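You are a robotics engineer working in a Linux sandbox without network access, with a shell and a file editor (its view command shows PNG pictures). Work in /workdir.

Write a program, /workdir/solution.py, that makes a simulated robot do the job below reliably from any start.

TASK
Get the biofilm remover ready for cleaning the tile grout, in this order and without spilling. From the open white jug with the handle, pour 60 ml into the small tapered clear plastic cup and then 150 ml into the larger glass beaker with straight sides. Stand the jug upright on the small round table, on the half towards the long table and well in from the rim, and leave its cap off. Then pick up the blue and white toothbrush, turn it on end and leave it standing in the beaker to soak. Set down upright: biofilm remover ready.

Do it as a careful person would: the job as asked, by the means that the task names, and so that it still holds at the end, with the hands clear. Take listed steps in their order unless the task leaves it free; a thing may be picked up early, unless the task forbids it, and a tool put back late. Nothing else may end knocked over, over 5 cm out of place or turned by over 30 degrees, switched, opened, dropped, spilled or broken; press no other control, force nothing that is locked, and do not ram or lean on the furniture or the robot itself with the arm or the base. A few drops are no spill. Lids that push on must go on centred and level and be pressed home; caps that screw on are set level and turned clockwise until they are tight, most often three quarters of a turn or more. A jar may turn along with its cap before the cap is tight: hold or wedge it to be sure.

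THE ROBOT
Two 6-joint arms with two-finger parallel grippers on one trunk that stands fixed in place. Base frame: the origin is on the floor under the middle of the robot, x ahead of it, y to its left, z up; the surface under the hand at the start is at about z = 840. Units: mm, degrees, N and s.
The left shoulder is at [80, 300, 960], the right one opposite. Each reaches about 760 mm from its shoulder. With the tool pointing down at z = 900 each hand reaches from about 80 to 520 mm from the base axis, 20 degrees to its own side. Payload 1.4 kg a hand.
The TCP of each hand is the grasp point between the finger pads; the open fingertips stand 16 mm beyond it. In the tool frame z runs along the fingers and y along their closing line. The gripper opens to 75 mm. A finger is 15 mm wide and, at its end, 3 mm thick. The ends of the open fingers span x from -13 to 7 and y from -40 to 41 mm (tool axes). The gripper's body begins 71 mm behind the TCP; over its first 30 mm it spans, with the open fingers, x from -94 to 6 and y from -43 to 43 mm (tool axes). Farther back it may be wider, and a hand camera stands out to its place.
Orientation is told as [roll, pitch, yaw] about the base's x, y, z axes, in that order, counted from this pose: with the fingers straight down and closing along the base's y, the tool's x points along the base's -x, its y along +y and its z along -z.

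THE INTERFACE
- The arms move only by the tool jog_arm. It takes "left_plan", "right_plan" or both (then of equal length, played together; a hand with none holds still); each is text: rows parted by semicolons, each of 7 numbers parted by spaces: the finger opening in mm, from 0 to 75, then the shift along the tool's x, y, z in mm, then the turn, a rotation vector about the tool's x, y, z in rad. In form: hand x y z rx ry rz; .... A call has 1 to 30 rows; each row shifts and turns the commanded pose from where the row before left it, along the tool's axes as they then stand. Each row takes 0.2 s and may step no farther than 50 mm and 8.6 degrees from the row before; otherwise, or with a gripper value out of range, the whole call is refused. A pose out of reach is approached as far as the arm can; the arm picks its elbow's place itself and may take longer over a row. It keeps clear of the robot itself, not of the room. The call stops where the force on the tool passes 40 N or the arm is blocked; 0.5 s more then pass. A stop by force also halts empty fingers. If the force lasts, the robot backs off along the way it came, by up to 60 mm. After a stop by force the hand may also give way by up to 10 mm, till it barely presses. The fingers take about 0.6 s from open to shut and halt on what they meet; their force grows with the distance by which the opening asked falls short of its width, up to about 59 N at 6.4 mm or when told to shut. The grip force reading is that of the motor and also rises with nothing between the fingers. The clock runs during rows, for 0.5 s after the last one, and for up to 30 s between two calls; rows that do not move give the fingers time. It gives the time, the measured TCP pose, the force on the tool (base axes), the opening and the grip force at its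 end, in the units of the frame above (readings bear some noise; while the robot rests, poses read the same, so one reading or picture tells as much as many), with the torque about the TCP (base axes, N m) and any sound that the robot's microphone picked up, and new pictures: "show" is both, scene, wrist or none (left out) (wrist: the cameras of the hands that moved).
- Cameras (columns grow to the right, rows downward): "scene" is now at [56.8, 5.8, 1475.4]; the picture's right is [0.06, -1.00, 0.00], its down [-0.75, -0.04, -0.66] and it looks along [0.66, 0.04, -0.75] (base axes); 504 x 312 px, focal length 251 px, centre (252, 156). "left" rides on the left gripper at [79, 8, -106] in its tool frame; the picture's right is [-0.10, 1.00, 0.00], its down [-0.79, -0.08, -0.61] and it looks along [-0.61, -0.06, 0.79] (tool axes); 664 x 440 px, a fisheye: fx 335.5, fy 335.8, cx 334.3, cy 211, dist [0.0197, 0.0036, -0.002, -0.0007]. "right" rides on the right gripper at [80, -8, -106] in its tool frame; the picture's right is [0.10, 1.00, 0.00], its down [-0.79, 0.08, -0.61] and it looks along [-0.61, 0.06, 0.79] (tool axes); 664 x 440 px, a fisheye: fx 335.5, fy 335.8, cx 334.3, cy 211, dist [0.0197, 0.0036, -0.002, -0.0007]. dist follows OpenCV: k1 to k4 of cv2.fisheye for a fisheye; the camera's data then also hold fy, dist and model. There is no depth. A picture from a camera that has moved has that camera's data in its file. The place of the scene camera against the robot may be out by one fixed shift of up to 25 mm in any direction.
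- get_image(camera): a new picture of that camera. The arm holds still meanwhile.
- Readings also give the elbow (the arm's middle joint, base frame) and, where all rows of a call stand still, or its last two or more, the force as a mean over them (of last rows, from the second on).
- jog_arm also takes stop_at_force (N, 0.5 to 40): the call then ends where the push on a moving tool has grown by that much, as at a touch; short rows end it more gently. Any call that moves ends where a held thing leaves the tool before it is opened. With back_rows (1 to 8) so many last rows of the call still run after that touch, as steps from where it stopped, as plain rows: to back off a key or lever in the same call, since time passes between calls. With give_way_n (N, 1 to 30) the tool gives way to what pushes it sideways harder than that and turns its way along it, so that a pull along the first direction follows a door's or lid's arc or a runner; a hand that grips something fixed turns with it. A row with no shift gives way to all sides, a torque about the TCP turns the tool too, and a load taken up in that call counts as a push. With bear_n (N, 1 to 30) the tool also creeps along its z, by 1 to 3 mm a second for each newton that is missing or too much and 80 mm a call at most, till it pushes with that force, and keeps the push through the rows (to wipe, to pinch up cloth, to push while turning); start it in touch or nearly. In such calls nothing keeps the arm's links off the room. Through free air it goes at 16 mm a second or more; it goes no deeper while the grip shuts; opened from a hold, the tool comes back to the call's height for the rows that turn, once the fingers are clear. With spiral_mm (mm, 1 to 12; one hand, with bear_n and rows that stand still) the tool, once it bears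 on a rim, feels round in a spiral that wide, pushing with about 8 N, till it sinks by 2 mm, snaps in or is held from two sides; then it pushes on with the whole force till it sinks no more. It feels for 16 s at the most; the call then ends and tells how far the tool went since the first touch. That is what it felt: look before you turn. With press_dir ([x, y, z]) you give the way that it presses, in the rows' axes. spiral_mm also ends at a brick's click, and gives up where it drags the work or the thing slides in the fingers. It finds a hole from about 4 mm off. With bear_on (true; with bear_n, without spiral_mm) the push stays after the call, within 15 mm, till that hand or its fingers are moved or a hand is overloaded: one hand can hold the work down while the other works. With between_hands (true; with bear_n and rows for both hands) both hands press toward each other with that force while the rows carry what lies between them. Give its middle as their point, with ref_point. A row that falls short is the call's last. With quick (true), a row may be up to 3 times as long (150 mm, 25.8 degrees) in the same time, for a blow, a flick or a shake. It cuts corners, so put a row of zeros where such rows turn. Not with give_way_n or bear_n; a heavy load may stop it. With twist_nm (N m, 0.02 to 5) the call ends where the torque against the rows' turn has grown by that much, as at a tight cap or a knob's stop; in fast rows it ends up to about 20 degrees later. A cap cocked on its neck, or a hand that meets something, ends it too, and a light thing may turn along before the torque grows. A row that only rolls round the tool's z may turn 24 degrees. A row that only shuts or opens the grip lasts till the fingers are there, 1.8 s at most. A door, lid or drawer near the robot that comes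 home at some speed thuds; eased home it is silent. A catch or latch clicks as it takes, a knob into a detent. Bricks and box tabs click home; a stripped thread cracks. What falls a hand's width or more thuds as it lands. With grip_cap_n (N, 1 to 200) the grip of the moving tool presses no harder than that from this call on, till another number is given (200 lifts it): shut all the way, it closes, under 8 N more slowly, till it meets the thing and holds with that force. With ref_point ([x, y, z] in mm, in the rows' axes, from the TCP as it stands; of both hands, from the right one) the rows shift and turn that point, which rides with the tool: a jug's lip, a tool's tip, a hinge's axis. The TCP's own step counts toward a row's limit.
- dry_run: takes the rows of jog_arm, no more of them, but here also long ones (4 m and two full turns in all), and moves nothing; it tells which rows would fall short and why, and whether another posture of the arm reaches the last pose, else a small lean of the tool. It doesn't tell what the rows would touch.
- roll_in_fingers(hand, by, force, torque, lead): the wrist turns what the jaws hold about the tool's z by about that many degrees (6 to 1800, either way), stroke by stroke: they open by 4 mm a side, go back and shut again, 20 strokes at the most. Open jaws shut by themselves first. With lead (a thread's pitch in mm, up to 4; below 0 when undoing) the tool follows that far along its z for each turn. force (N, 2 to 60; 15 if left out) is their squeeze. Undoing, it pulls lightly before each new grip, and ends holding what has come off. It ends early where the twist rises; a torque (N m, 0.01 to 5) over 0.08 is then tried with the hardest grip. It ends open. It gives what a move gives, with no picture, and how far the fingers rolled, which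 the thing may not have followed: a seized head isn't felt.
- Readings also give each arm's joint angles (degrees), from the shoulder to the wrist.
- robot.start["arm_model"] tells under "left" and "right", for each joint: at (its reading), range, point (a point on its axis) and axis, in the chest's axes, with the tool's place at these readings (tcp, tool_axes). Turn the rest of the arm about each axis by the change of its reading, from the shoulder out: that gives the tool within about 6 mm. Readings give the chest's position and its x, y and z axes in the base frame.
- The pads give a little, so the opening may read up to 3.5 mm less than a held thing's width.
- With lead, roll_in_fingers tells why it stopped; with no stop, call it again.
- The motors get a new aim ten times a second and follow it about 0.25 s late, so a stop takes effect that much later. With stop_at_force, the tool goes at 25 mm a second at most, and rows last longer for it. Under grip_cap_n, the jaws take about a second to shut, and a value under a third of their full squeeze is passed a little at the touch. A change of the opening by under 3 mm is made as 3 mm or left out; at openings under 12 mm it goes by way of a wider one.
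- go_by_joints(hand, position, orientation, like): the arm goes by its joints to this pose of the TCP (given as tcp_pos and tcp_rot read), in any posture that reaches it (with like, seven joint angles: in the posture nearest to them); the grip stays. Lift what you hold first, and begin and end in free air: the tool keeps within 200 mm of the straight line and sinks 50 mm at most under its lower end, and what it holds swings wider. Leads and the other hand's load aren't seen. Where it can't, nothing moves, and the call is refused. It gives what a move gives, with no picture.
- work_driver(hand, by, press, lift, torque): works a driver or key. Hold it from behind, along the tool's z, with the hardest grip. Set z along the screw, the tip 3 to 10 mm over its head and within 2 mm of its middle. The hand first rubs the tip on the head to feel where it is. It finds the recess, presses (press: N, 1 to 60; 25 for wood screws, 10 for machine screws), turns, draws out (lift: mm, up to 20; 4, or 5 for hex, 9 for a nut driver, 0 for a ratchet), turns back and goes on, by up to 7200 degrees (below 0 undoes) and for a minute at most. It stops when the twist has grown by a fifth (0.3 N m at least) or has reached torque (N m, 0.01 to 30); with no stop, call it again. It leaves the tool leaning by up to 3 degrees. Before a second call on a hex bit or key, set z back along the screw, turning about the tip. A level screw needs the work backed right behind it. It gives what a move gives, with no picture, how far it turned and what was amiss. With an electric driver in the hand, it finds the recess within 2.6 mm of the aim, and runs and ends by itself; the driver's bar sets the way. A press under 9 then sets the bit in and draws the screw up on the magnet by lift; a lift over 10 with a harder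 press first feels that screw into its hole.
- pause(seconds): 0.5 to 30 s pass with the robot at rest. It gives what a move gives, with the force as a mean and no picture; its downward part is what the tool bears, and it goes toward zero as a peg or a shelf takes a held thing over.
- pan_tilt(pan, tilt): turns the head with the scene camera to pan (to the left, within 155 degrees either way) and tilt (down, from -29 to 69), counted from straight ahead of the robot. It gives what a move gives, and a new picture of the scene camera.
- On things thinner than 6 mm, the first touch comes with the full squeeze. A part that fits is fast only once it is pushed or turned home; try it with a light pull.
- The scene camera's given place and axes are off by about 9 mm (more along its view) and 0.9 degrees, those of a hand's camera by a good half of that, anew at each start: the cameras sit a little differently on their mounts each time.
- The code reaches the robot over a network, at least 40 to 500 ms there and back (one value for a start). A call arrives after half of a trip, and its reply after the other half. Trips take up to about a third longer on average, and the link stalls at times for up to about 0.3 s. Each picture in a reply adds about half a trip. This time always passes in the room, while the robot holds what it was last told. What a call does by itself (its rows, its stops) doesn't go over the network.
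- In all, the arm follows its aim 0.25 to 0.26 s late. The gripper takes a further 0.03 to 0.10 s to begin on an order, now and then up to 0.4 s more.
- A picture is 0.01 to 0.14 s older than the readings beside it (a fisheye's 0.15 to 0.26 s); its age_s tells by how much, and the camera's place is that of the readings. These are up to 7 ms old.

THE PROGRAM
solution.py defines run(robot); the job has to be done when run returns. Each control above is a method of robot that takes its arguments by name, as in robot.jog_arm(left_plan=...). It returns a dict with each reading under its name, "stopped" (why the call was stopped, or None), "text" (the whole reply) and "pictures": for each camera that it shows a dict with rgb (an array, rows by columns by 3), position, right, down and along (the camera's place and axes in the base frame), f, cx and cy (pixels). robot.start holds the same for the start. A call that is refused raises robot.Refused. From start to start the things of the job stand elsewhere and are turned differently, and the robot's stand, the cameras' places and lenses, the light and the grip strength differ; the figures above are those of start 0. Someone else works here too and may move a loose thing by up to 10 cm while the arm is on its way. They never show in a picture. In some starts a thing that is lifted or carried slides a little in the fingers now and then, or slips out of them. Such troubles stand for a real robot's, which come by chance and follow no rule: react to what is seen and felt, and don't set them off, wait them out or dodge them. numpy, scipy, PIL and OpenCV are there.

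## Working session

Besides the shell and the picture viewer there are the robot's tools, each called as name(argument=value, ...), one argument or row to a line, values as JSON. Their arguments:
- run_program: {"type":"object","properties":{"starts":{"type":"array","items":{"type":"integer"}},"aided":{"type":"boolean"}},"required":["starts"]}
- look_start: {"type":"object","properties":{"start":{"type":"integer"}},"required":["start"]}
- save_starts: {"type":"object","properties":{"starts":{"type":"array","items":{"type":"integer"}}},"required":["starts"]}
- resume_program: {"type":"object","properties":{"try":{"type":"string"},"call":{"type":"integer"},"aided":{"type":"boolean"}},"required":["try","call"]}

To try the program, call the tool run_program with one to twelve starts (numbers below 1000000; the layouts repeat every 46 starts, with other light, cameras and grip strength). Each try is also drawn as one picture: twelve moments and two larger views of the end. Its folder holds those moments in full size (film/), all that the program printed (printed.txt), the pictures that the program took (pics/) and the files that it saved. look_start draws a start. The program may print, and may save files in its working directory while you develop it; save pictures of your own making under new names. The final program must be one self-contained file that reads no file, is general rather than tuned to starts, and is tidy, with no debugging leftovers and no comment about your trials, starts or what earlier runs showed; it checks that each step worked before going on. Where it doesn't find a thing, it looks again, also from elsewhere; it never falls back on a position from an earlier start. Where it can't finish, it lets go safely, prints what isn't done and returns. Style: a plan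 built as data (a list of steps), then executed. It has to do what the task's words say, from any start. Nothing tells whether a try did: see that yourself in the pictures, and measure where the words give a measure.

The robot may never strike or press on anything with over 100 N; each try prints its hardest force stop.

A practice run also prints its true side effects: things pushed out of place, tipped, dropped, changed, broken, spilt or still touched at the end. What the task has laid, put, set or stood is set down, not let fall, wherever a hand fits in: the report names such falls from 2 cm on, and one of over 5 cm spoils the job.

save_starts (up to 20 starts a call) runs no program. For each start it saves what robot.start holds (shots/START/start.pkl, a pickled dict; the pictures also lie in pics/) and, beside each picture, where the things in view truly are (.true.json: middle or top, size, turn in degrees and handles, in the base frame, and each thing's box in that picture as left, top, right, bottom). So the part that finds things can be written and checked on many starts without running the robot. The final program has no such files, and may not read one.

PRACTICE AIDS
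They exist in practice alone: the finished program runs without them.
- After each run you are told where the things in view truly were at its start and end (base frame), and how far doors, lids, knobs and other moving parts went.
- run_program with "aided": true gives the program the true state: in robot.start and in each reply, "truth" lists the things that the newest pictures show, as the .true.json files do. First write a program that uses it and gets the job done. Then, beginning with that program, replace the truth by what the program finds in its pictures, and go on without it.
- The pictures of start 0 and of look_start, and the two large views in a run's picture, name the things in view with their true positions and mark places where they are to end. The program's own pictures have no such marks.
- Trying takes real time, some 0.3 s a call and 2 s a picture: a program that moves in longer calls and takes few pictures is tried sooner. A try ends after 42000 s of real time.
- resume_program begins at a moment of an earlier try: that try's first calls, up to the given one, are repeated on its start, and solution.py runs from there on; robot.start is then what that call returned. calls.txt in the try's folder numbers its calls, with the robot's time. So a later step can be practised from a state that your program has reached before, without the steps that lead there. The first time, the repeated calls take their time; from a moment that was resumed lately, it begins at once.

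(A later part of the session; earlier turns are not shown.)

```bash
cd /workdir; cat src/e_plan.py
```

```text
# ---------------------------------------------------------------- planning: free moves and looks

PARK = {'left': (np.array([300.0, 380.0, 1030.0]), aim(15, 80)),
        'right': (np.array([250.0, -520.0, 1030.0]), aim(-48, 80))}


def joint_line(hand, start, goal):
    """Poses, each a short step from the last, on the way along which all joints turn evenly."""
    first, last = joints(hand, start)[0], joints(hand, goal)[0]
    coarse = [chain(hand, q)[0] for q in np.linspace(first, last, 9)]
    steps = max(max(np.linalg.norm(b[0] - a[0]) / 36, np.linalg.norm(turn_of(a[1].T @ b[1])) / 6.5)
                for a, b in zip(coarse, coarse[1:]))
    return [chain(hand, q)[0] for q in np.linspace(first, last, int(8 * steps) + 2)[1:]]


def plan_travel(hand, start, goal, posts, other, carried=np.zeros((0, 3))):
    """Poses of a way that keeps the arm and what it carries off the table, the posts and the other arm."""
    tree = cKDTree(other)

    def clearance(pose):
        cloud = np.vstack([arm_cloud(hand, pose), place(pose, carried)])
        return min(room(cloud, posts), cloud[:, 2].min() - TABLE,
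                   tree.query(cloud, distance_upper_bound=60)[0].min() - 15)

    def drawn_in(pose, back, up):
        return shifted(pose, up * UP + back * towards(bearing(ARM_BASE[hand] - pose[0])))

    routes = [[]]
    for back, up in ((50, 50), (110, 30), (50, 140), (150, 110), (220, 60)):
        first, last = drawn_in(start, back, up), drawn_in(goal, back, up)
        routes += [[first], [last], [first, last]]
    routes += [route[:1] + [PARK[hand]] + route[1:] for route in routes if len(route) != 1]
    wanted, best = min(25.0, clearance(start) - 2, clearance(goal) - 2), (0.0, None)
    for route in routes:
        if all(ease(hand, pose) > 3 for pose in route):
            stops = [start] + route + [goal]
            way = [pose for a, b in zip(stops, stops[1:]) for pose in joint_line(hand, a, b)]
            least = min(clearance(pose) for pose in way)
            if least >= wanted:
                return way
            best = max(best, (least, way), key=lambda one: one[0])
    if best[1] is None:
        raise Trouble('the %s arm has no clear way' % hand)
    return best[1]


def camera_at(hand, spot, azimuth, dip):
    """Tool pose that puts the hand's camera on a spot."""
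    rot = aim(azimuth, dip)
    return spot - rot @ CAMERA_ON_TOOL[hand], rot


def plan_look(hand, target, azimuth, distance, slope, posts):
    """A pose whose camera sees a point from as near as may be to an azimuth, a distance and a slope."""
    options = [(abs(aside) + farther / 3 + 1.5 * abs(steeper) + 0.6 * abs(askew), aside, farther, steeper, askew)
               for aside in range(-60, 61, 10) for farther in range(0, 301, 25)
               for steeper in (-16, -8, 0, 8) for askew in (-20, 0, 20)]
    for _, aside, farther, steeper, askew in sorted(options):
        sight = aim(azimuth + aside, slope + steeper)[:, 2]
        pose = camera_at(hand, target - (distance + farther) * sight, azimuth + aside + askew, slope + steeper + 21)
        if ease(hand, pose) > 12:
            cloud = arm_cloud(hand, pose)
            if min(room(cloud, posts), cloud[:, 2].min() - TABLE) > 40:
                return pose
    raise Trouble('the %s hand has no place to look from' % hand)


# ---------------------------------------------------------------- planning: taking the jug

def body_grip(depth):
    """The tool in the jug's frame, across the body from behind, so far ahead of the jug's back."""
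    return np.array([depth - 63.5, 0.0, 110.0]), aim(0, 13)


def neck_grip(azimuth, dip):
    return NECK - 7 * UP - 3 * towards(azimuth), aim(azimuth, dip)


def can_take(jug, grip, posts, spare=12.0):
    """Whether the right hand can go in and out behind the jug, and lift it."""
    poses = [shifted(compose(jug, grip), -back * jug[1][:, 0]) for back in (0, 45, 90)]
    return (min(ease('right', pose) for pose in poses + [shifted(poses[0], 70 * UP)]) > spare
            and min(room(place(pose, HAND_CLOUD), posts) for pose in poses) > 10)


def plan_twist(jug, posts, table):
    """One stroke that turns the standing jug by its neck, its back towards the right arm: grip and jug poses."""
    heading, found = heading_of(jug), []
    slides = [np.zeros(3)] + [far * towards(way) for far in (12, 24) for way in range(0, 360, 45)]

    def handy(pose):
        return (ease('right', pose) > 14 and ease('right', backed(pose, 50)) > 6
                and room(place(pose, HAND_CLOUD), posts) > 20)

    for sense in (-1, 1):
        need = max(25.0, (sense * (radial(jug[0]) - heading)) % 360 - 35)
        angles = np.arange(0, need + 4, 4)

        def swept(slide):
            return [(jug[0] + slide * min(1.0, angle / 50), rz(heading + sense * angle)) for angle in angles]

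        def crowding(slide):
            feet = np.vstack([place(pose, JUG_FOOT) for pose in swept(slide)[2::2]])
            return 8 * max(0.0, 16 - min(room(feet, posts), inside(table, feet).min())) + np.linalg.norm(slide)

        slide = min(slides, key=crowding)
        way, crowded = swept(slide), crowding(slide)
        for dip in (38, 28):
            for azimuth in range(-170, 181, 10):
                grip, count = neck_grip(azimuth, dip), 0
                while count < len(way) and handy(compose(way[count], grip)):
                    count += 1
                if count > 4:
                    left = angles[-1] - angles[count - 1]
                    beside_handle = max(0.0, 50 - abs(abs(azimuth) - 90)) * (0.3 if dip > 30 else 0.7)
                    found.append((left + 15 * (left > 15) + 0.3 * need + crowded + beside_handle + 5 * (dip < 30),
                                  grip, way[:count]))
    if not found:
        raise Trouble('the jug cannot be reached by its neck')
    return min(found, key=lambda one: one[0])[1:]


def plan_stand(grip, posts, table, brush):
    """Poses for the jug on the small table's half towards the long table, the best first.

    They keep away from the rim and from other things, and leave the hand room to take the toothbrush.
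    """
    spots = place(table, block((-36, 170), (-150, 150), (0, 0), 12)[::2])
    others = [post for post in posts if post[3] > 30]
    grips = [g for g in UPENDING_GRIPS + MOVING_GRIPS if first_grip(brush, [g], others, 10) is not None][:6:5]
    hands = [place(compose(brush, g), hand_cloud(BRUSH_OPENING)) for g in grips]
    found = []
    for spot in spots[inside(table, spots) > 95]:
        ahead = place(invert(table), spot)[0]
        for heading in radial(spot) + np.arange(-70, 81, 10):
            jug = (spot, rz(heading))
            foot = place(jug, JUG_FOOT)
            free, rim = room(foot, posts), inside(table, foot).min()
            if free > 10 and rim > 45:
                handy = max([room(hand, posts_of('jug', jug)) for hand in hands], default=30.0)
                found.append((0.15 * max(0, 32 - free) ** 2 + max(0, 15 - ahead) + max(0, -ahead) + max(0, 22 - handy)
                              + 0.3 * max(0, 95 - rim) + 0.1 * abs(heading - radial(spot)), jug))
    return (jug for _, jug in sorted(found, key=lambda one: one[0]) if can_take(jug, grip, posts))


# ---------------------------------------------------------------- planning: the pours

TILT_ALIGN, TILT_READY, TILT_MOST = 42.0, 57.0, 92.0


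class Stance:
    """The jug by the place of its lip, its heading, the side that it tips to (from the spout) and its tilt."""

    def __init__(self, lip, heading, side, tilt):
        self.lip, self.heading, self.side, self.tilt = np.array(lip, float), heading, side, tilt

    def but(self, **changes):
        return Stance(**{**vars(self), **changes})

    def toward(self, other, share):
        return Stance(**{k: v + share * (getattr(other, k) - v) for k, v in vars(self).items()})

    def pose(self):
        rot = rz(self.heading + self.side) @ ry(self.tilt) @ rz(-self.side)
        return self.lip - rot @ lip_on_jug(self.side), rot

    def raised(self, by):
        return self.but(lip=self.lip + by * UP)


def lip_on_jug(side):
    return NECK + NECK_RADIUS * towards(side)


def upright(jug, side):
    """The stance of an upright jug."""
    return Stance(place(jug, lip_on_jug(side)), heading_of(jug), side, 0.0)


def beside(stance):
    """The upright jug where a tilted one has its body."""
    return upright((on_table(place(stance.pose(), [0, 0, 70])), rz(stance.heading)), stance.side)


def load_cloud(grip):
    return np.vstack([JUG_CLOUD, place(grip, HAND_CLOUD)])


def by_height(posts):
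    """The posts that the jug is lifted over, and those that it has to go round."""
    return [post for post in posts if post[3] <= 150], [post for post in posts if post[3] > 150]


def pouring_stance(vessel, heading, side, tilt, cloud, posts, margin=18.0):
    """The lowest stance with the lip over a vessel (x, y, radius, height)."""
    lip = on_table(vessel, vessel[3] + 32) - 7 * towards(heading + side)
    stance = Stance(lip, heading, side, tilt)
    return stance.raised(max(0.0, margin - headroom(place(stance.pose(), cloud), by_height(posts)[0], 12, 10.0)))


def plan_pour(vessel, grip, posts):
    """Cost, heading and side of the pours that clear everything, the lowest and roomiest first."""
    cloud, tall = load_cloud(grip), by_height(posts)[1]
    ahead, found = radial(on_table(vessel)), []
    for side in (90, 80, 70, -90, -80, -70):
        for heading in ahead + np.arange(-52, 53, 4):
            stances = [pouring_stance(vessel, heading, side, tilt, cloud, posts) for tilt in (TILT_READY, 72, 88)]
            spare = min(ease('right', compose(s.pose(), grip)) for s in stances)
            free = min(room(place(s.pose(), cloud), tall) for s in stances)
            if spare > 6 and free > 12:
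                found.append((stances[1].lip[2] - TABLE + 0.5 * (90 - abs(side)) + 25 * (side < 0) + max(0, 35 - free)
                              + max(0, 20 - spare) + 0.2 * abs(heading - ahead), heading, side))
    return sorted(found)


def plan_carry(start, goal, grip, posts, margin=30.0):
    """Stances from one to another, lifted so that the whole way between them is clear; None if there is no way."""
    cloud, (low, tall) = load_cloud(grip), by_height(posts)
    legs = int(max(np.linalg.norm((goal.lip - start.lip)[:2]) / 90, abs(goal.heading - start.heading) / 25,
                   abs(goal.tilt - start.tilt) / 22)) + 1
    for detour in (0, 30, 60, 90, 120):
        fine = []
        for share in np.linspace(0, 1, 4 * legs + 1):
            stance = start.toward(goal, share)
            stance = stance.but(lip=stance.lip - detour * math.sin(math.pi * share) * towards(radial(stance.lip)))
            fine.append(stance.raised(TABLE - place(stance.pose(), cloud)[:, 2].min()))
        lifts = [margin - headroom(place(s.pose(), cloud), low, 20, 10.0) for s in fine]
        way = [fine[k].raised(max(lifts[max(0, k - 4):k + 5])) for k in range(0, len(fine), 4)]
        between = [way[k // 4].toward(way[min(legs, k // 4 + 1)], k % 4 / 4) for k in range(1, len(fine))]
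        if (min(room(place(s.pose(), cloud), tall) for s in between) > 10
                and min(ease('right', compose(s.pose(), grip)) for s in way) > 2):
            return way
    return None


def plan_watch(vessel, busy, posts, height):
    """A pose for the left hand from which it sees a vessel from the side, clear of the busy points."""
    tree = cKDTree(busy)
    others = [post for post in posts if post[3] > 40 and np.hypot(post[0] - vessel[0], post[1] - vessel[1]) > 1]
    options = []
    for azimuth in range(85, 200, 5):
        hidden = 0.0
        for x, y, radius, _ in others:
            along, across = (rz(-azimuth) @ [x - vessel[0], y - vessel[1], 0])[:2]
            if 0 < along < 220:
                hidden = max(hidden, min(1.0, (radius + vessel[2] + 6 - abs(across)) / (2 * vessel[2])))
        for distance in range(220, 470, 10):
            for askew in (-24, 0, 24):
                options.append((distance + 130 * hidden + 0.5 * abs(askew), azimuth, distance, askew))
    for _, azimuth, distance, askew in sorted(options):
        dip = math.degrees(math.atan2(height, distance - vessel[2])) + 13
        pose = camera_at('left', on_table(vessel, height) + distance * towards(azimuth), azimuth + 180 + askew, dip)
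        if ease('left', pose) > 10:
            cloud = arm_cloud('left', pose)
            if room(cloud, posts) > 25 and tree.query(cloud, distance_upper_bound=45)[0].min() > 40:
                return pose
    raise Trouble('the left hand has no place to watch from')


# ---------------------------------------------------------------- planning: the toothbrush

def brush_grip(along, azimuth, dip, lean=0.0):
    """The tool in the toothbrush's frame, on the blue grip, with the fingertips just on the table."""
    rot = rx(lean) @ aim(azimuth, dip)
    tips = np.array([[7.0, 0.0, 16.0], [-13.0, 0.0, 16.0]]) @ rot.T
    return np.array([along, 0.0, 0.0]) - tips[np.argmin(tips[:, 2])], rot


# With the first grips the hand can stand the brush head down; with the others it can only move it on the table.
UPENDING_GRIPS = [brush_grip(-42, 180, dip, lean) for lean in (0, 7, -7, 13, -13) for dip in (98, 91)]
MOVING_GRIPS = [brush_grip(along, azimuth, dip) for dip in (62, 55, 48, 41, 34) for along in (-28, -10)
                for azimuth in (180, 0)]


def first_grip(brush, grips, posts, spare):
    """The first of the grips with which the right hand can come down on the toothbrush and lift it."""
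    for grip in grips:
        pose = compose(brush, grip)
        if (ease('right', pose) > spare and ease('right', shifted(pose, 45 * UP)) > spare / 2
                and room(place(pose, hand_cloud(BRUSH_OPENING)), posts) > 8):
            return grip
    return None


def plan_relay(grip, posts, table):
    """A place to lay the held toothbrush from which it can be taken with an upending grip."""
    spots = place(table, block((-340, 200), (-240, 240), (0, 0), 20)[::2])
    spots = spots[(inside(table, spots) > 30) & (np.linalg.norm((spots - ARM_BASE['right'])[:, :2], axis=1) < 580)]
    found = []
    for spot in spots:
        for heading in range(0, 360, 15):
            brush = (spot, rz(heading))
            cloud = place(brush, BRUSH_CLOUD)
            free = min(room(cloud, posts), inside(table, cloud).min())
            if free > 25 and first_grip(brush, [grip], posts, 16) is not None:
                for rank, second in enumerate(UPENDING_GRIPS[::2]):
                    if first_grip(brush, [second], posts, 16) is not None:
                        spare = min(ease('right', compose(brush, g)) for g in (grip, second))
                        found.append((5 * rank + max(0, 40 - spare) + 0.5 * max(0, 55 - free), brush))
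                        break
    if not found:
        raise Trouble('there is no place to lay the toothbrush for a new grip')
    return min(found, key=lambda one: one[0])[1]


def head_down(tip, azimuth, lean):
    """The toothbrush's pose with the tip of its head at a point, its handle leaning along an azimuth."""
    rot = rz(azimuth) @ ry(90 + lean) @ rx(180)
    return tip - rot @ [95.0, 0.0, 4.0], rot


def plan_dip(beaker, grip, posts):
    """The azimuth from which the hand has most room to lower the toothbrush into the beaker."""
    found = []
    for azimuth in radial(beaker) + np.arange(-50, 51, 5):
        poses = [compose(head_down(beaker + high * UP, azimuth, lean), grip)
                 for high, lean in ((120, 0), (50, 0), (0, 0), (0, 10))]
        poses.append(shifted(poses[-1], -70 * towards(azimuth)))
        spare = min(ease('right', pose) for pose in poses)
        free = min(room(place(pose, hand_cloud(BRUSH_OPENING)), posts) for pose in poses)
        found.append((min(spare, 25) + min(free, 35) - 100 * (min(spare, free) < 4), azimuth))
    value, azimuth = max(found)
    if value < 0:
        raise Trouble('the hand cannot reach over the beaker')
    return azimuth
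```

```bash
cd /workdir; cat src/f_arm.py src/g_job.py
```

```text
# ---------------------------------------------------------------- the arms

class Dropped(Exception):
    """What the hand held has left it."""


class Arm:
    """One arm. `read` is the tool's pose as the motors tell it, `pose` the same corrected by its camera."""

    def __init__(self, robot, hand):
        self.robot, self.hand = robot, hand
        self.note(robot.start)
        self.command, self.opening = self.read, WIDE_OPEN
        self.error = (np.zeros(3), np.eye(3))

    def note(self, reply):
        roll, pitch, yaw = reply[self.hand + '_tcp_rot']
        self.read = (np.array(reply[self.hand + '_tcp_pos'], float), rz(yaw) @ ry(pitch) @ rx(roll) @ FINGERS_DOWN)
        self.width, self.squeeze = reply[self.hand + '_width'], reply[self.hand + '_finger_force']
        self.time = reply['time_s']
        return reply

    @property
    def pose(self):
        return compose(self.read, self.error)

    def as_read(self, pose):
        return compose(pose, invert(self.error))

    def cloud(self):
        return arm_cloud(self.hand, self.pose)

    def picture(self, timed=False):
        """A view from the hand; a timed one takes longer but tells when it was taken."""
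        if timed:
            reply = self.note(self.robot.jog_arm(**{self.hand + '_plan': '%.1f 0 0 0 0 0 0' % self.opening},
                                                 show='wrist'))
        else:
            reply = self.robot.get_image(camera=self.hand)
        picture = reply['pictures'][self.hand]
        view = View(picture, self.read[0])
        view.cover(self.hand, self.width)
        view.mount = compose(invert(self.read), view.reported)
        view.pose, view.time = compose(self.pose, view.mount), self.time - timed * picture['age_s']
        return view

    def learn(self, view):
        """Takes over what a corrected picture tells about the tool's true pose."""
        shift, twist = compose(invert(self.read), compose(view.pose, invert(view.mount)))
        self.error = (0.5 * shift, twist)

    def play(self, commands, **options):
        """Sends commanded poses as rows; False if the arm was stopped on the way."""
        for first in range(0, len(commands), 30):
            rows = []
            for pose in commands[first:first + 30]:
                shift, rot = compose(invert(self.command), pose)
                rows.append('%.1f %.3f %.3f %.3f %.5f %.5f %.5f' % (self.opening, *shift, *np.radians(turn_of(rot))))
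                self.command = pose
            stopped = self.note(self.robot.jog_arm(**{self.hand + '_plan': ';'.join(rows)}, **options))['stopped']
            if stopped:
                self.command = self.read
                if 'held thing left' in stopped:
                    raise Dropped()
                return False
        return True

    def follow(self, poses, step=36.0):
        """Moves through poses by straight steps; False if the arm was stopped."""
        commands, last = [], self.command
        for pose in map(self.as_read, poses):
            count = int(max(np.linalg.norm(pose[0] - last[0]) / (1.3 * step),
                            np.linalg.norm(turn_of(last[1].T @ pose[1])) / 8)) + 1
            commands += [blend(last, pose, (k + 1) / count) for k in range(count)]
            last = pose
        return self.play(commands)

    def settle(self, pose, within=2.5):
        """Makes up for the way in which the soft joints leave the tool off a pose."""
        for _ in range(2):
            goal = self.as_read(pose)
            miss, askew = goal[0] - self.read[0], turn_of(goal[1] @ self.read[1].T)
            if np.linalg.norm(miss) < within or np.linalg.norm(miss) > 30 or np.linalg.norm(askew) > 7:
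                return
            self.play([(self.command[0] + 0.9 * miss, turn(0.7 * askew) @ self.command[1])])

    def shift(self, poses, step=12.0):
        """Like follow, but keeps the allowance that the command has over the tool's present pose."""
        extra = self.command[0] - self.read[0]
        return self.follow([shifted(pose, extra) for pose in poses], step)

    def grip(self, opening, **options):
        self.opening = opening
        self.play([self.command] * 3, **options)

    def jump(self, command, splits=3):
        """Goes by the joints, which a heavy load does not hinder; in halves where the whole way is refused."""
        angles = Rotation.from_matrix(command[1] @ FINGERS_DOWN).as_euler('xyz', degrees=True)
        try:
            reply = self.note(self.robot.go_by_joints(hand=self.hand, position=command[0].tolist(),
                                                      orientation=angles.tolist()))
        except self.robot.Refused:
            if not splits:
                return False
            halfway = chain(self.hand, (joints(self.hand, self.command)[0] + joints(self.hand, command)[0]) / 2)[0]
            return self.jump(halfway, splits - 1) and self.jump(command, splits - 1)
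        self.command = self.read if reply['stopped'] else command
        return not reply['stopped']

    def wait(self, seconds):
        self.note(self.robot.pause(seconds=float(np.clip(seconds, 0.5, 30))))


class Load:
    """The jug in the right hand. The joints sag under it and stick, and are commanded so as to allow for both."""
    STICKING = np.array([0.25, 0.7, 0.35, 0.6, 0.3, 0.3])

    def __init__(self, arm, grip):
        self.arm, self.grip, self.weight, self.borne = arm, grip, 9.0, 0.0
        self.trail = np.array([self.STICKING, -self.STICKING])

    @property
    def pose(self):
        return compose(self.arm.pose, invert(self.grip))

    def sag(self, q):
        return self.weight * give('right', q, place(invert(self.grip), JUG_MASS_CENTRE))

    def check(self):
        if self.arm.width < 45 or self.arm.squeeze < 10:
            raise Dropped()

    def move(self, jug, borne=1.0):
        """Brings the jug to a pose, with the arm bearing a share of its weight."""
        goal, now, last = (joints('right', pose)[0] for pose in
                           (self.arm.as_read(compose(jug, self.grip)), self.arm.read, self.arm.command))
        rising, moving = (goal > now).astype(int), np.abs(goal - now) > 0.2
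        each = np.arange(6)
        slack = np.where(moving, self.trail[rising, each], now - last - self.borne * self.sag(now))
        command = np.clip(goal - borne * self.sag(goal) - slack * (borne == 1), JOINT_LOW, JOINT_HIGH)
        arrived = self.arm.jump(chain('right', command)[0])
        self.check()
        self.borne, then = borne, joints('right', self.arm.read)[0]
        if arrived and borne == 1:
            change = np.where(moving, then - command - self.sag(then) - slack, 0.0)
            self.trail += 0.45 * change
            self.trail[rising, each] += 0.25 * change
        return arrived


# ---------------------------------------------------------------- the job

SEARCH_STEP = {'pail': 12, 'jug': 12, 'beaker': 4, 'cup': 4, 'brush': 7, 'cap': 7}


class Job:
    def __init__(self, robot):
        self.robot = robot
        self.left, self.right = Arm(robot, 'left'), Arm(robot, 'right')
        self.table, self.load, self.brush_grip = None, None, None
        self.places, self.onset, self.last_seen = {}, None, None

    # ------------------------------------------------------------ helpers

    def posts(self, *without):
        posts = [post for name, pose in self.places.items() if name not in without for post in posts_of(name, pose)]
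        if self.table is not None:
            posts += [(*place(self.table, [LONG_TABLE_EDGE + 230, y, 0])[:2], 160, 175) for y in range(500, 1200, 100)]
        return posts

    def travel(self, arm, goal, carried=np.zeros((0, 3))):
        other = self.right if arm is self.left else self.left
        busy = other.cloud()
        if arm is self.left and self.load:
            busy = np.vstack([busy, place(self.load.pose, JUG_CLOUD)])
        if not arm.follow(plan_travel(arm.hand, arm.pose, goal, self.posts(), busy, carried)):
            raise Trouble('the %s arm met something on its way' % arm.hand)

    def look(self, arm):
        view = arm.picture()
        if level_by_planks(view, self.table, 3.5):
            arm.learn(view)
        return view

    def look_at(self, arm, name, azimuth, distance, slope):
        pose = self.places[name]
        target = pose[0] + THINGS[name].posts[0][2] / 2.5 * UP
        self.travel(arm, plan_look(arm.hand, target, azimuth, distance, slope, self.posts()))
        return self.look(arm)

    # ------------------------------------------------------------ steps

    def survey(self):
        for arm in (self.left, self.right):
            arm.follow([shifted(arm.pose, [-50, 0, 130])])
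            self.travel(arm, PARK[arm.hand])
        self.robot.pan_tilt(pan=-12, tilt=42)
        self.first_look()
        middle = place(self.table, [70, 90, 30])
        for azimuth, slope in ((-55, 42), (-25, 36)):
            self.travel(self.left, plan_look('left', middle, azimuth, 360, slope, self.posts()))
            self.look(self.left)
        self.travel(self.left, PARK['left'])

    def choose_grip(self):
        """The deepest grip on the jug from which both vessels are poured into well."""
        def cost(depth):
            plans = [plan_pour(posts_of(name, self.places[name])[0], body_grip(depth), self.posts('jug'))
                     for name in ('cup', 'beaker')]
            return sum(weight * (plan[0][0] if plan else 1000) for weight, plan in zip((1, 0.5), plans)) - 0.6 * depth

        return body_grip(min((48, 36, 24, 16), key=cost))

    def see_jug(self, azimuth):
        self.refind('jug', self.look_at(self.right, 'jug', azimuth, 300, 27))

    def twist_jug(self):
        """Takes the standing jug by its neck and turns it on the table."""
        arm = self.right
        grip, way = plan_twist(self.places['jug'], self.posts('jug'), self.table)
        start = self.places['jug']
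        pose = compose(start, grip)
        arm.opening = NECK_OPENING
        before = backed(pose, 50)
        self.travel(arm, before)
        arm.settle(before)
        if not self.close_look('jug'):
            return
        fix = compose(self.places['jug'], invert(start))
        arm.shift([compose(fix, pose)])
        arm.settle(compose(fix, pose))
        arm.grip(0, grip_cap_n=200)
        if 25 < arm.width < 42:
            held = compose(invert(compose(fix, start)), arm.pose)
            arm.shift([compose(compose(fix, jug), held) for jug in way[1:]])
            self.places['jug'] = compose(arm.pose, invert(held))
            arm.follow([arm.pose])
        arm.grip(NECK_OPENING + 6)
        arm.follow([backed(arm.pose, 50)], 15)
        arm.opening = WIDE_OPEN

    def grasp_jug(self, grip):
        arm = self.right

        def behind(distance):
            return shifted(compose(self.places['jug'], grip), -distance * self.places['jug'][1][:, 0])

        outside = grip[0][0] + 63.5 + 16
        self.travel(arm, shifted(behind(outside + 55), 15 * UP))
        arm.follow([behind(outside + 25)], 15)
        arm.settle(behind(outside + 25))
        if not self.close_look('jug'):
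            return False
        arm.shift([behind(outside + 12)])
        arm.settle(behind(outside + 12), 2.0)
        arm.shift([behind(0)])
        arm.grip(0, grip_cap_n=200)
        if not 52 < arm.width < 68:
            self.leave_jug()
            return False
        self.load = Load(arm, grip)
        self.see_load()
        return True

    def leave_jug(self):
        arm = self.right
        arm.grip(WIDE_OPEN)
        back = -unit(arm.pose[1][:, 2] * [1, 1, 0])
        start, self.load = arm.pose, None
        arm.follow([shifted(start, 80 * back), shifted(start, 105 * back + 25 * UP)], 15)

    def take_jug(self):
        if self.load:
            return
        grip = self.choose_grip()
        for _ in range(8):
            jug = self.places['jug']
            self.see_jug(radial(jug[0]) + np.clip(wrap(heading_of(jug) - radial(jug[0])), -30, 30))
            if not can_take(self.places['jug'], grip, self.posts('jug')):
                self.twist_jug()
            elif self.grasp_jug(grip):
                self.carry([upright(shifted(self.places.pop('jug'), 45 * UP), 90)])
                return
        raise Trouble('the jug could not be picked up')

    def carry(self, way):
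        for stance in way:
            self.bring(stance)
            self.see_load()

    def bring(self, stance):
        self.last_seen = self.load.pose
        if not self.load.move(stance.pose()):
            raise Trouble('the jug met something on its way')

    def recover(self):
        """Takes the hand away from what has slipped out of it, so that this can be looked for."""
        arm = self.right
        arm.wait(1.0)
        arm.command, arm.opening = arm.read, min(WIDE_OPEN, max(arm.width + 14, 20))
        arm.grip(arm.opening)
        back = -unit(arm.pose[1][:, 2] * [1, 1, 0])
        if self.load:
            middle = place(self.last_seen, JUG_MASS_CENTRE)
            self.places['jug'] = (on_table(middle), rz(heading_of(self.last_seen)))
            arm.follow([shifted(arm.pose, 100 * back + 20 * UP)], 15)
        self.load, self.brush_grip, arm.opening = None, None, WIDE_OPEN
        self.travel(self.left, PARK['left'])
        self.travel(arm, PARK['right'])
        self.first_look()

    def stance(self, side):
        """The held jug's stance, taken as tipping to a side."""
        lip, rot = place(self.load.pose, lip_on_jug(side)), self.load.pose[1]
        axis = rot @ towards(side + 90)
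        return Stance(lip, wrap(bearing(axis) - 90 - side), side, math.degrees(math.acos(min(1.0, rot[2, 2]))))

    def straighten(self, stance):
        """Draws the tilted jug back from a vessel and brings it upright."""
        ahead, goals = radial(stance.lip), [beside(stance)]
        for back in (130, 180, 80, 230):
            for swing in (0, -12, 12):
                lip = ARM_BASE['right'] + rz(swing) @ (stance.lip - back * towards(ahead) - ARM_BASE['right'])
                goals.append(Stance(lip, 0.5 * (stance.heading + ahead), stance.side, 0.0))
        for goal in goals:
            way = plan_carry(stance, goal, self.load.grip, self.posts())
            if way:
                return self.carry(way[1:])
        raise Trouble('there is no way back from the pour')

    def way_to(self, stance):
        """Stances that take the jug to a tilted one, upright for as long as there is room."""
        grip, posts, start = self.load.grip, self.posts(), self.stance(stance.side)
        legs = [plan_carry(start, beside(stance), grip, posts), plan_carry(beside(stance), stance, grip, posts)]
        if all(legs):
            return legs[0][:-1] + [max(legs[0][-1], legs[1][0], key=lambda s: s.lip[2])] + legs[1][1:]
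        return plan_carry(start, stance, grip, posts)

    def pour(self, name, amount):
        self.take_jug()
        grip, posts = self.load.grip, self.posts()
        vessel, cloud = posts_of(name, self.places[name])[0], load_cloud(self.load.grip)
        for _, heading, side in plan_pour(vessel, grip, posts)[:12]:
            stances = [pouring_stance(vessel, heading, side, tilt, cloud, posts) for tilt in (TILT_ALIGN, 57, 72, 88)]
            way = self.way_to(stances[0])
            if way:
                break
        else:
            raise Trouble('there is no way to pour into the ' + name)
        busy = np.vstack([np.vstack([place(s.pose(), JUG_CLOUD), arm_cloud('right', compose(s.pose(), grip))])
                          for s in stances + way])
        self.left.opening = WIDE_OPEN
        self.travel(self.left, plan_watch(vessel, busy, posts, self.watch_height))
        self.refind(name, self.left.picture())
        self.carry(way)
        self.align(name, way[-1])
        self.dose(name, amount, heading, side)
        self.bring(stances[0].raised(20))
        self.straighten(stances[0].raised(20))

    def stand_jug(self):
        self.take_jug()
        self.travel(self.left, PARK['left'])
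        load = self.load
        for _, jug in zip(range(12), plan_stand(load.grip, self.posts(), self.table, self.places['brush'])):
            way = plan_carry(self.stance(90), upright(jug, 90), load.grip, self.posts())
            if way:
                break
        else:
            raise Trouble('there is no place to stand the jug')
        self.carry(way)
        for high in (30, 12):
            load.move(shifted(jug, high * UP))
        for high, borne in ((-8, 1.0), (-3, 0.5), (0, 0.0)):
            load.move(shifted(jug, high * UP), borne)
        self.right.jump(self.right.read)
        self.places['jug'] = (on_table(load.pose[0]), rz(heading_of(load.pose)))
        self.leave_jug()
        self.see_jug(heading_of(jug))

    def grasp_brush(self, grip):
        arm = self.right
        arm.opening = BRUSH_OPENING
        above = shifted(compose(self.places['brush'], grip), 45 * UP)
        self.travel(arm, above)
        arm.settle(above)
        if not self.close_look('brush'):
            return False
        pose = compose(self.places['brush'], grip)
        arm.shift([shifted(pose, 12 * UP)])
        arm.settle(shifted(pose, 12 * UP))
        arm.shift([shifted(pose, -14 * UP)], 6)
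        arm.grip(0, grip_cap_n=25)
        held = compose(invert(self.places['brush']), arm.pose)
        self.brush_grip = (np.array([held[0][0], grip[0][1], grip[0][2]]), grip[1])
        away = 12 * unit((pose[0] - self.places['beaker'][0]) * [1, 1, 0])
        arm.follow([shifted(pose, 10 * UP + away / 2), shifted(pose, 45 * UP + away)], 12)
        arm.picture()
        if 7 < arm.width < 22:
            del self.places['brush']
            return True
        self.brush_grip = None
        arm.grip(BRUSH_OPENING)
        return False

    def lay_brush(self):
        arm, grip = self.right, self.brush_grip
        brush = plan_relay(grip, self.posts(), self.table)
        pose = compose(brush, grip)
        self.travel(arm, shifted(pose, 45 * UP), place(invert(grip), BRUSH_CLOUD))
        arm.follow([shifted(pose, -8 * UP)], 8)
        self.places['brush'], self.brush_grip = brush, None
        arm.grip(BRUSH_OPENING)
        arm.follow([shifted(pose, 50 * UP)], 12)

    def take_brush(self):
        for _ in range(6):
            self.right.opening = WIDE_OPEN
            self.refind('brush', self.look_at(self.right, 'brush', radial(self.places['brush'][0]), 260, 50))
            brush, posts = self.places['brush'], self.posts('brush')
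            grip = first_grip(brush, UPENDING_GRIPS, posts, 8)
            if grip is not None:
                if self.grasp_brush(grip):
                    return
            else:
                grip = first_grip(brush, MOVING_GRIPS, posts, 10)
                if grip is None:
                    raise Trouble('the toothbrush is out of reach')
                if self.grasp_brush(grip):
                    self.lay_brush()
        raise Trouble('the toothbrush could not be picked up')

    def soak_brush(self):
        arm, grip, beaker = self.right, self.brush_grip, self.places['beaker'][0]
        azimuth = plan_dip(beaker, grip, self.posts())

        def at(high, lean=0.0):
            return compose(head_down(beaker + high * UP, azimuth, lean), grip)

        busy = np.vstack([arm_cloud('right', shifted(at(high), -back * towards(azimuth)))
                          for high in (0, 120) for back in (0, 80)])
        self.travel(self.left, plan_watch(posts_of('beaker', self.places['beaker'])[0], busy, self.posts(), 120))
        self.refind('beaker', self.left.picture())
        self.travel(arm, shifted(at(135), -50 * towards(azimuth)), place(invert(grip), BRUSH_CLOUD))
        arm.follow([at(120)], 15)
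        arm.settle(at(120))
        self.left.picture()
        arm.picture()
        arm.shift([at(50)])
        arm.settle(at(50))
        self.left.picture()
        arm.shift([at(8), at(-6, 8)], 8)
        self.left.picture()
        self.brush_grip = None
        arm.grip(BRUSH_OPENING + 12)
        arm.follow([shifted(at(10, 4), -70 * towards(azimuth))], 12)
        self.left.picture()

    def park(self):
        for arm in (self.right, self.left):
            self.travel(arm, PARK[arm.hand])


PLAN = [
    ('look over the table', Job.survey, ()),
    ('pick up the jug', Job.take_jug, ()),
    ('pour 60 ml into the cup', Job.pour, ('cup', 60.0)),
    ('pour 150 ml into the beaker', Job.pour, ('beaker', 150.0)),
    ('stand the jug on the small table', Job.stand_jug, ()),
    ('pick up the toothbrush', Job.take_brush, ()),
    ('stand the toothbrush in the beaker', Job.soak_brush, ()),
    ('take the hands clear', Job.park, ()),
]


def run(robot):
    job = Job(robot)
    for words, step, arguments in PLAN:
        print('##', words)
        for _ in range(4):
            try:
                step(job, *arguments)
                break
            except Dropped:
                print('## dropped')
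                job.recover()
```

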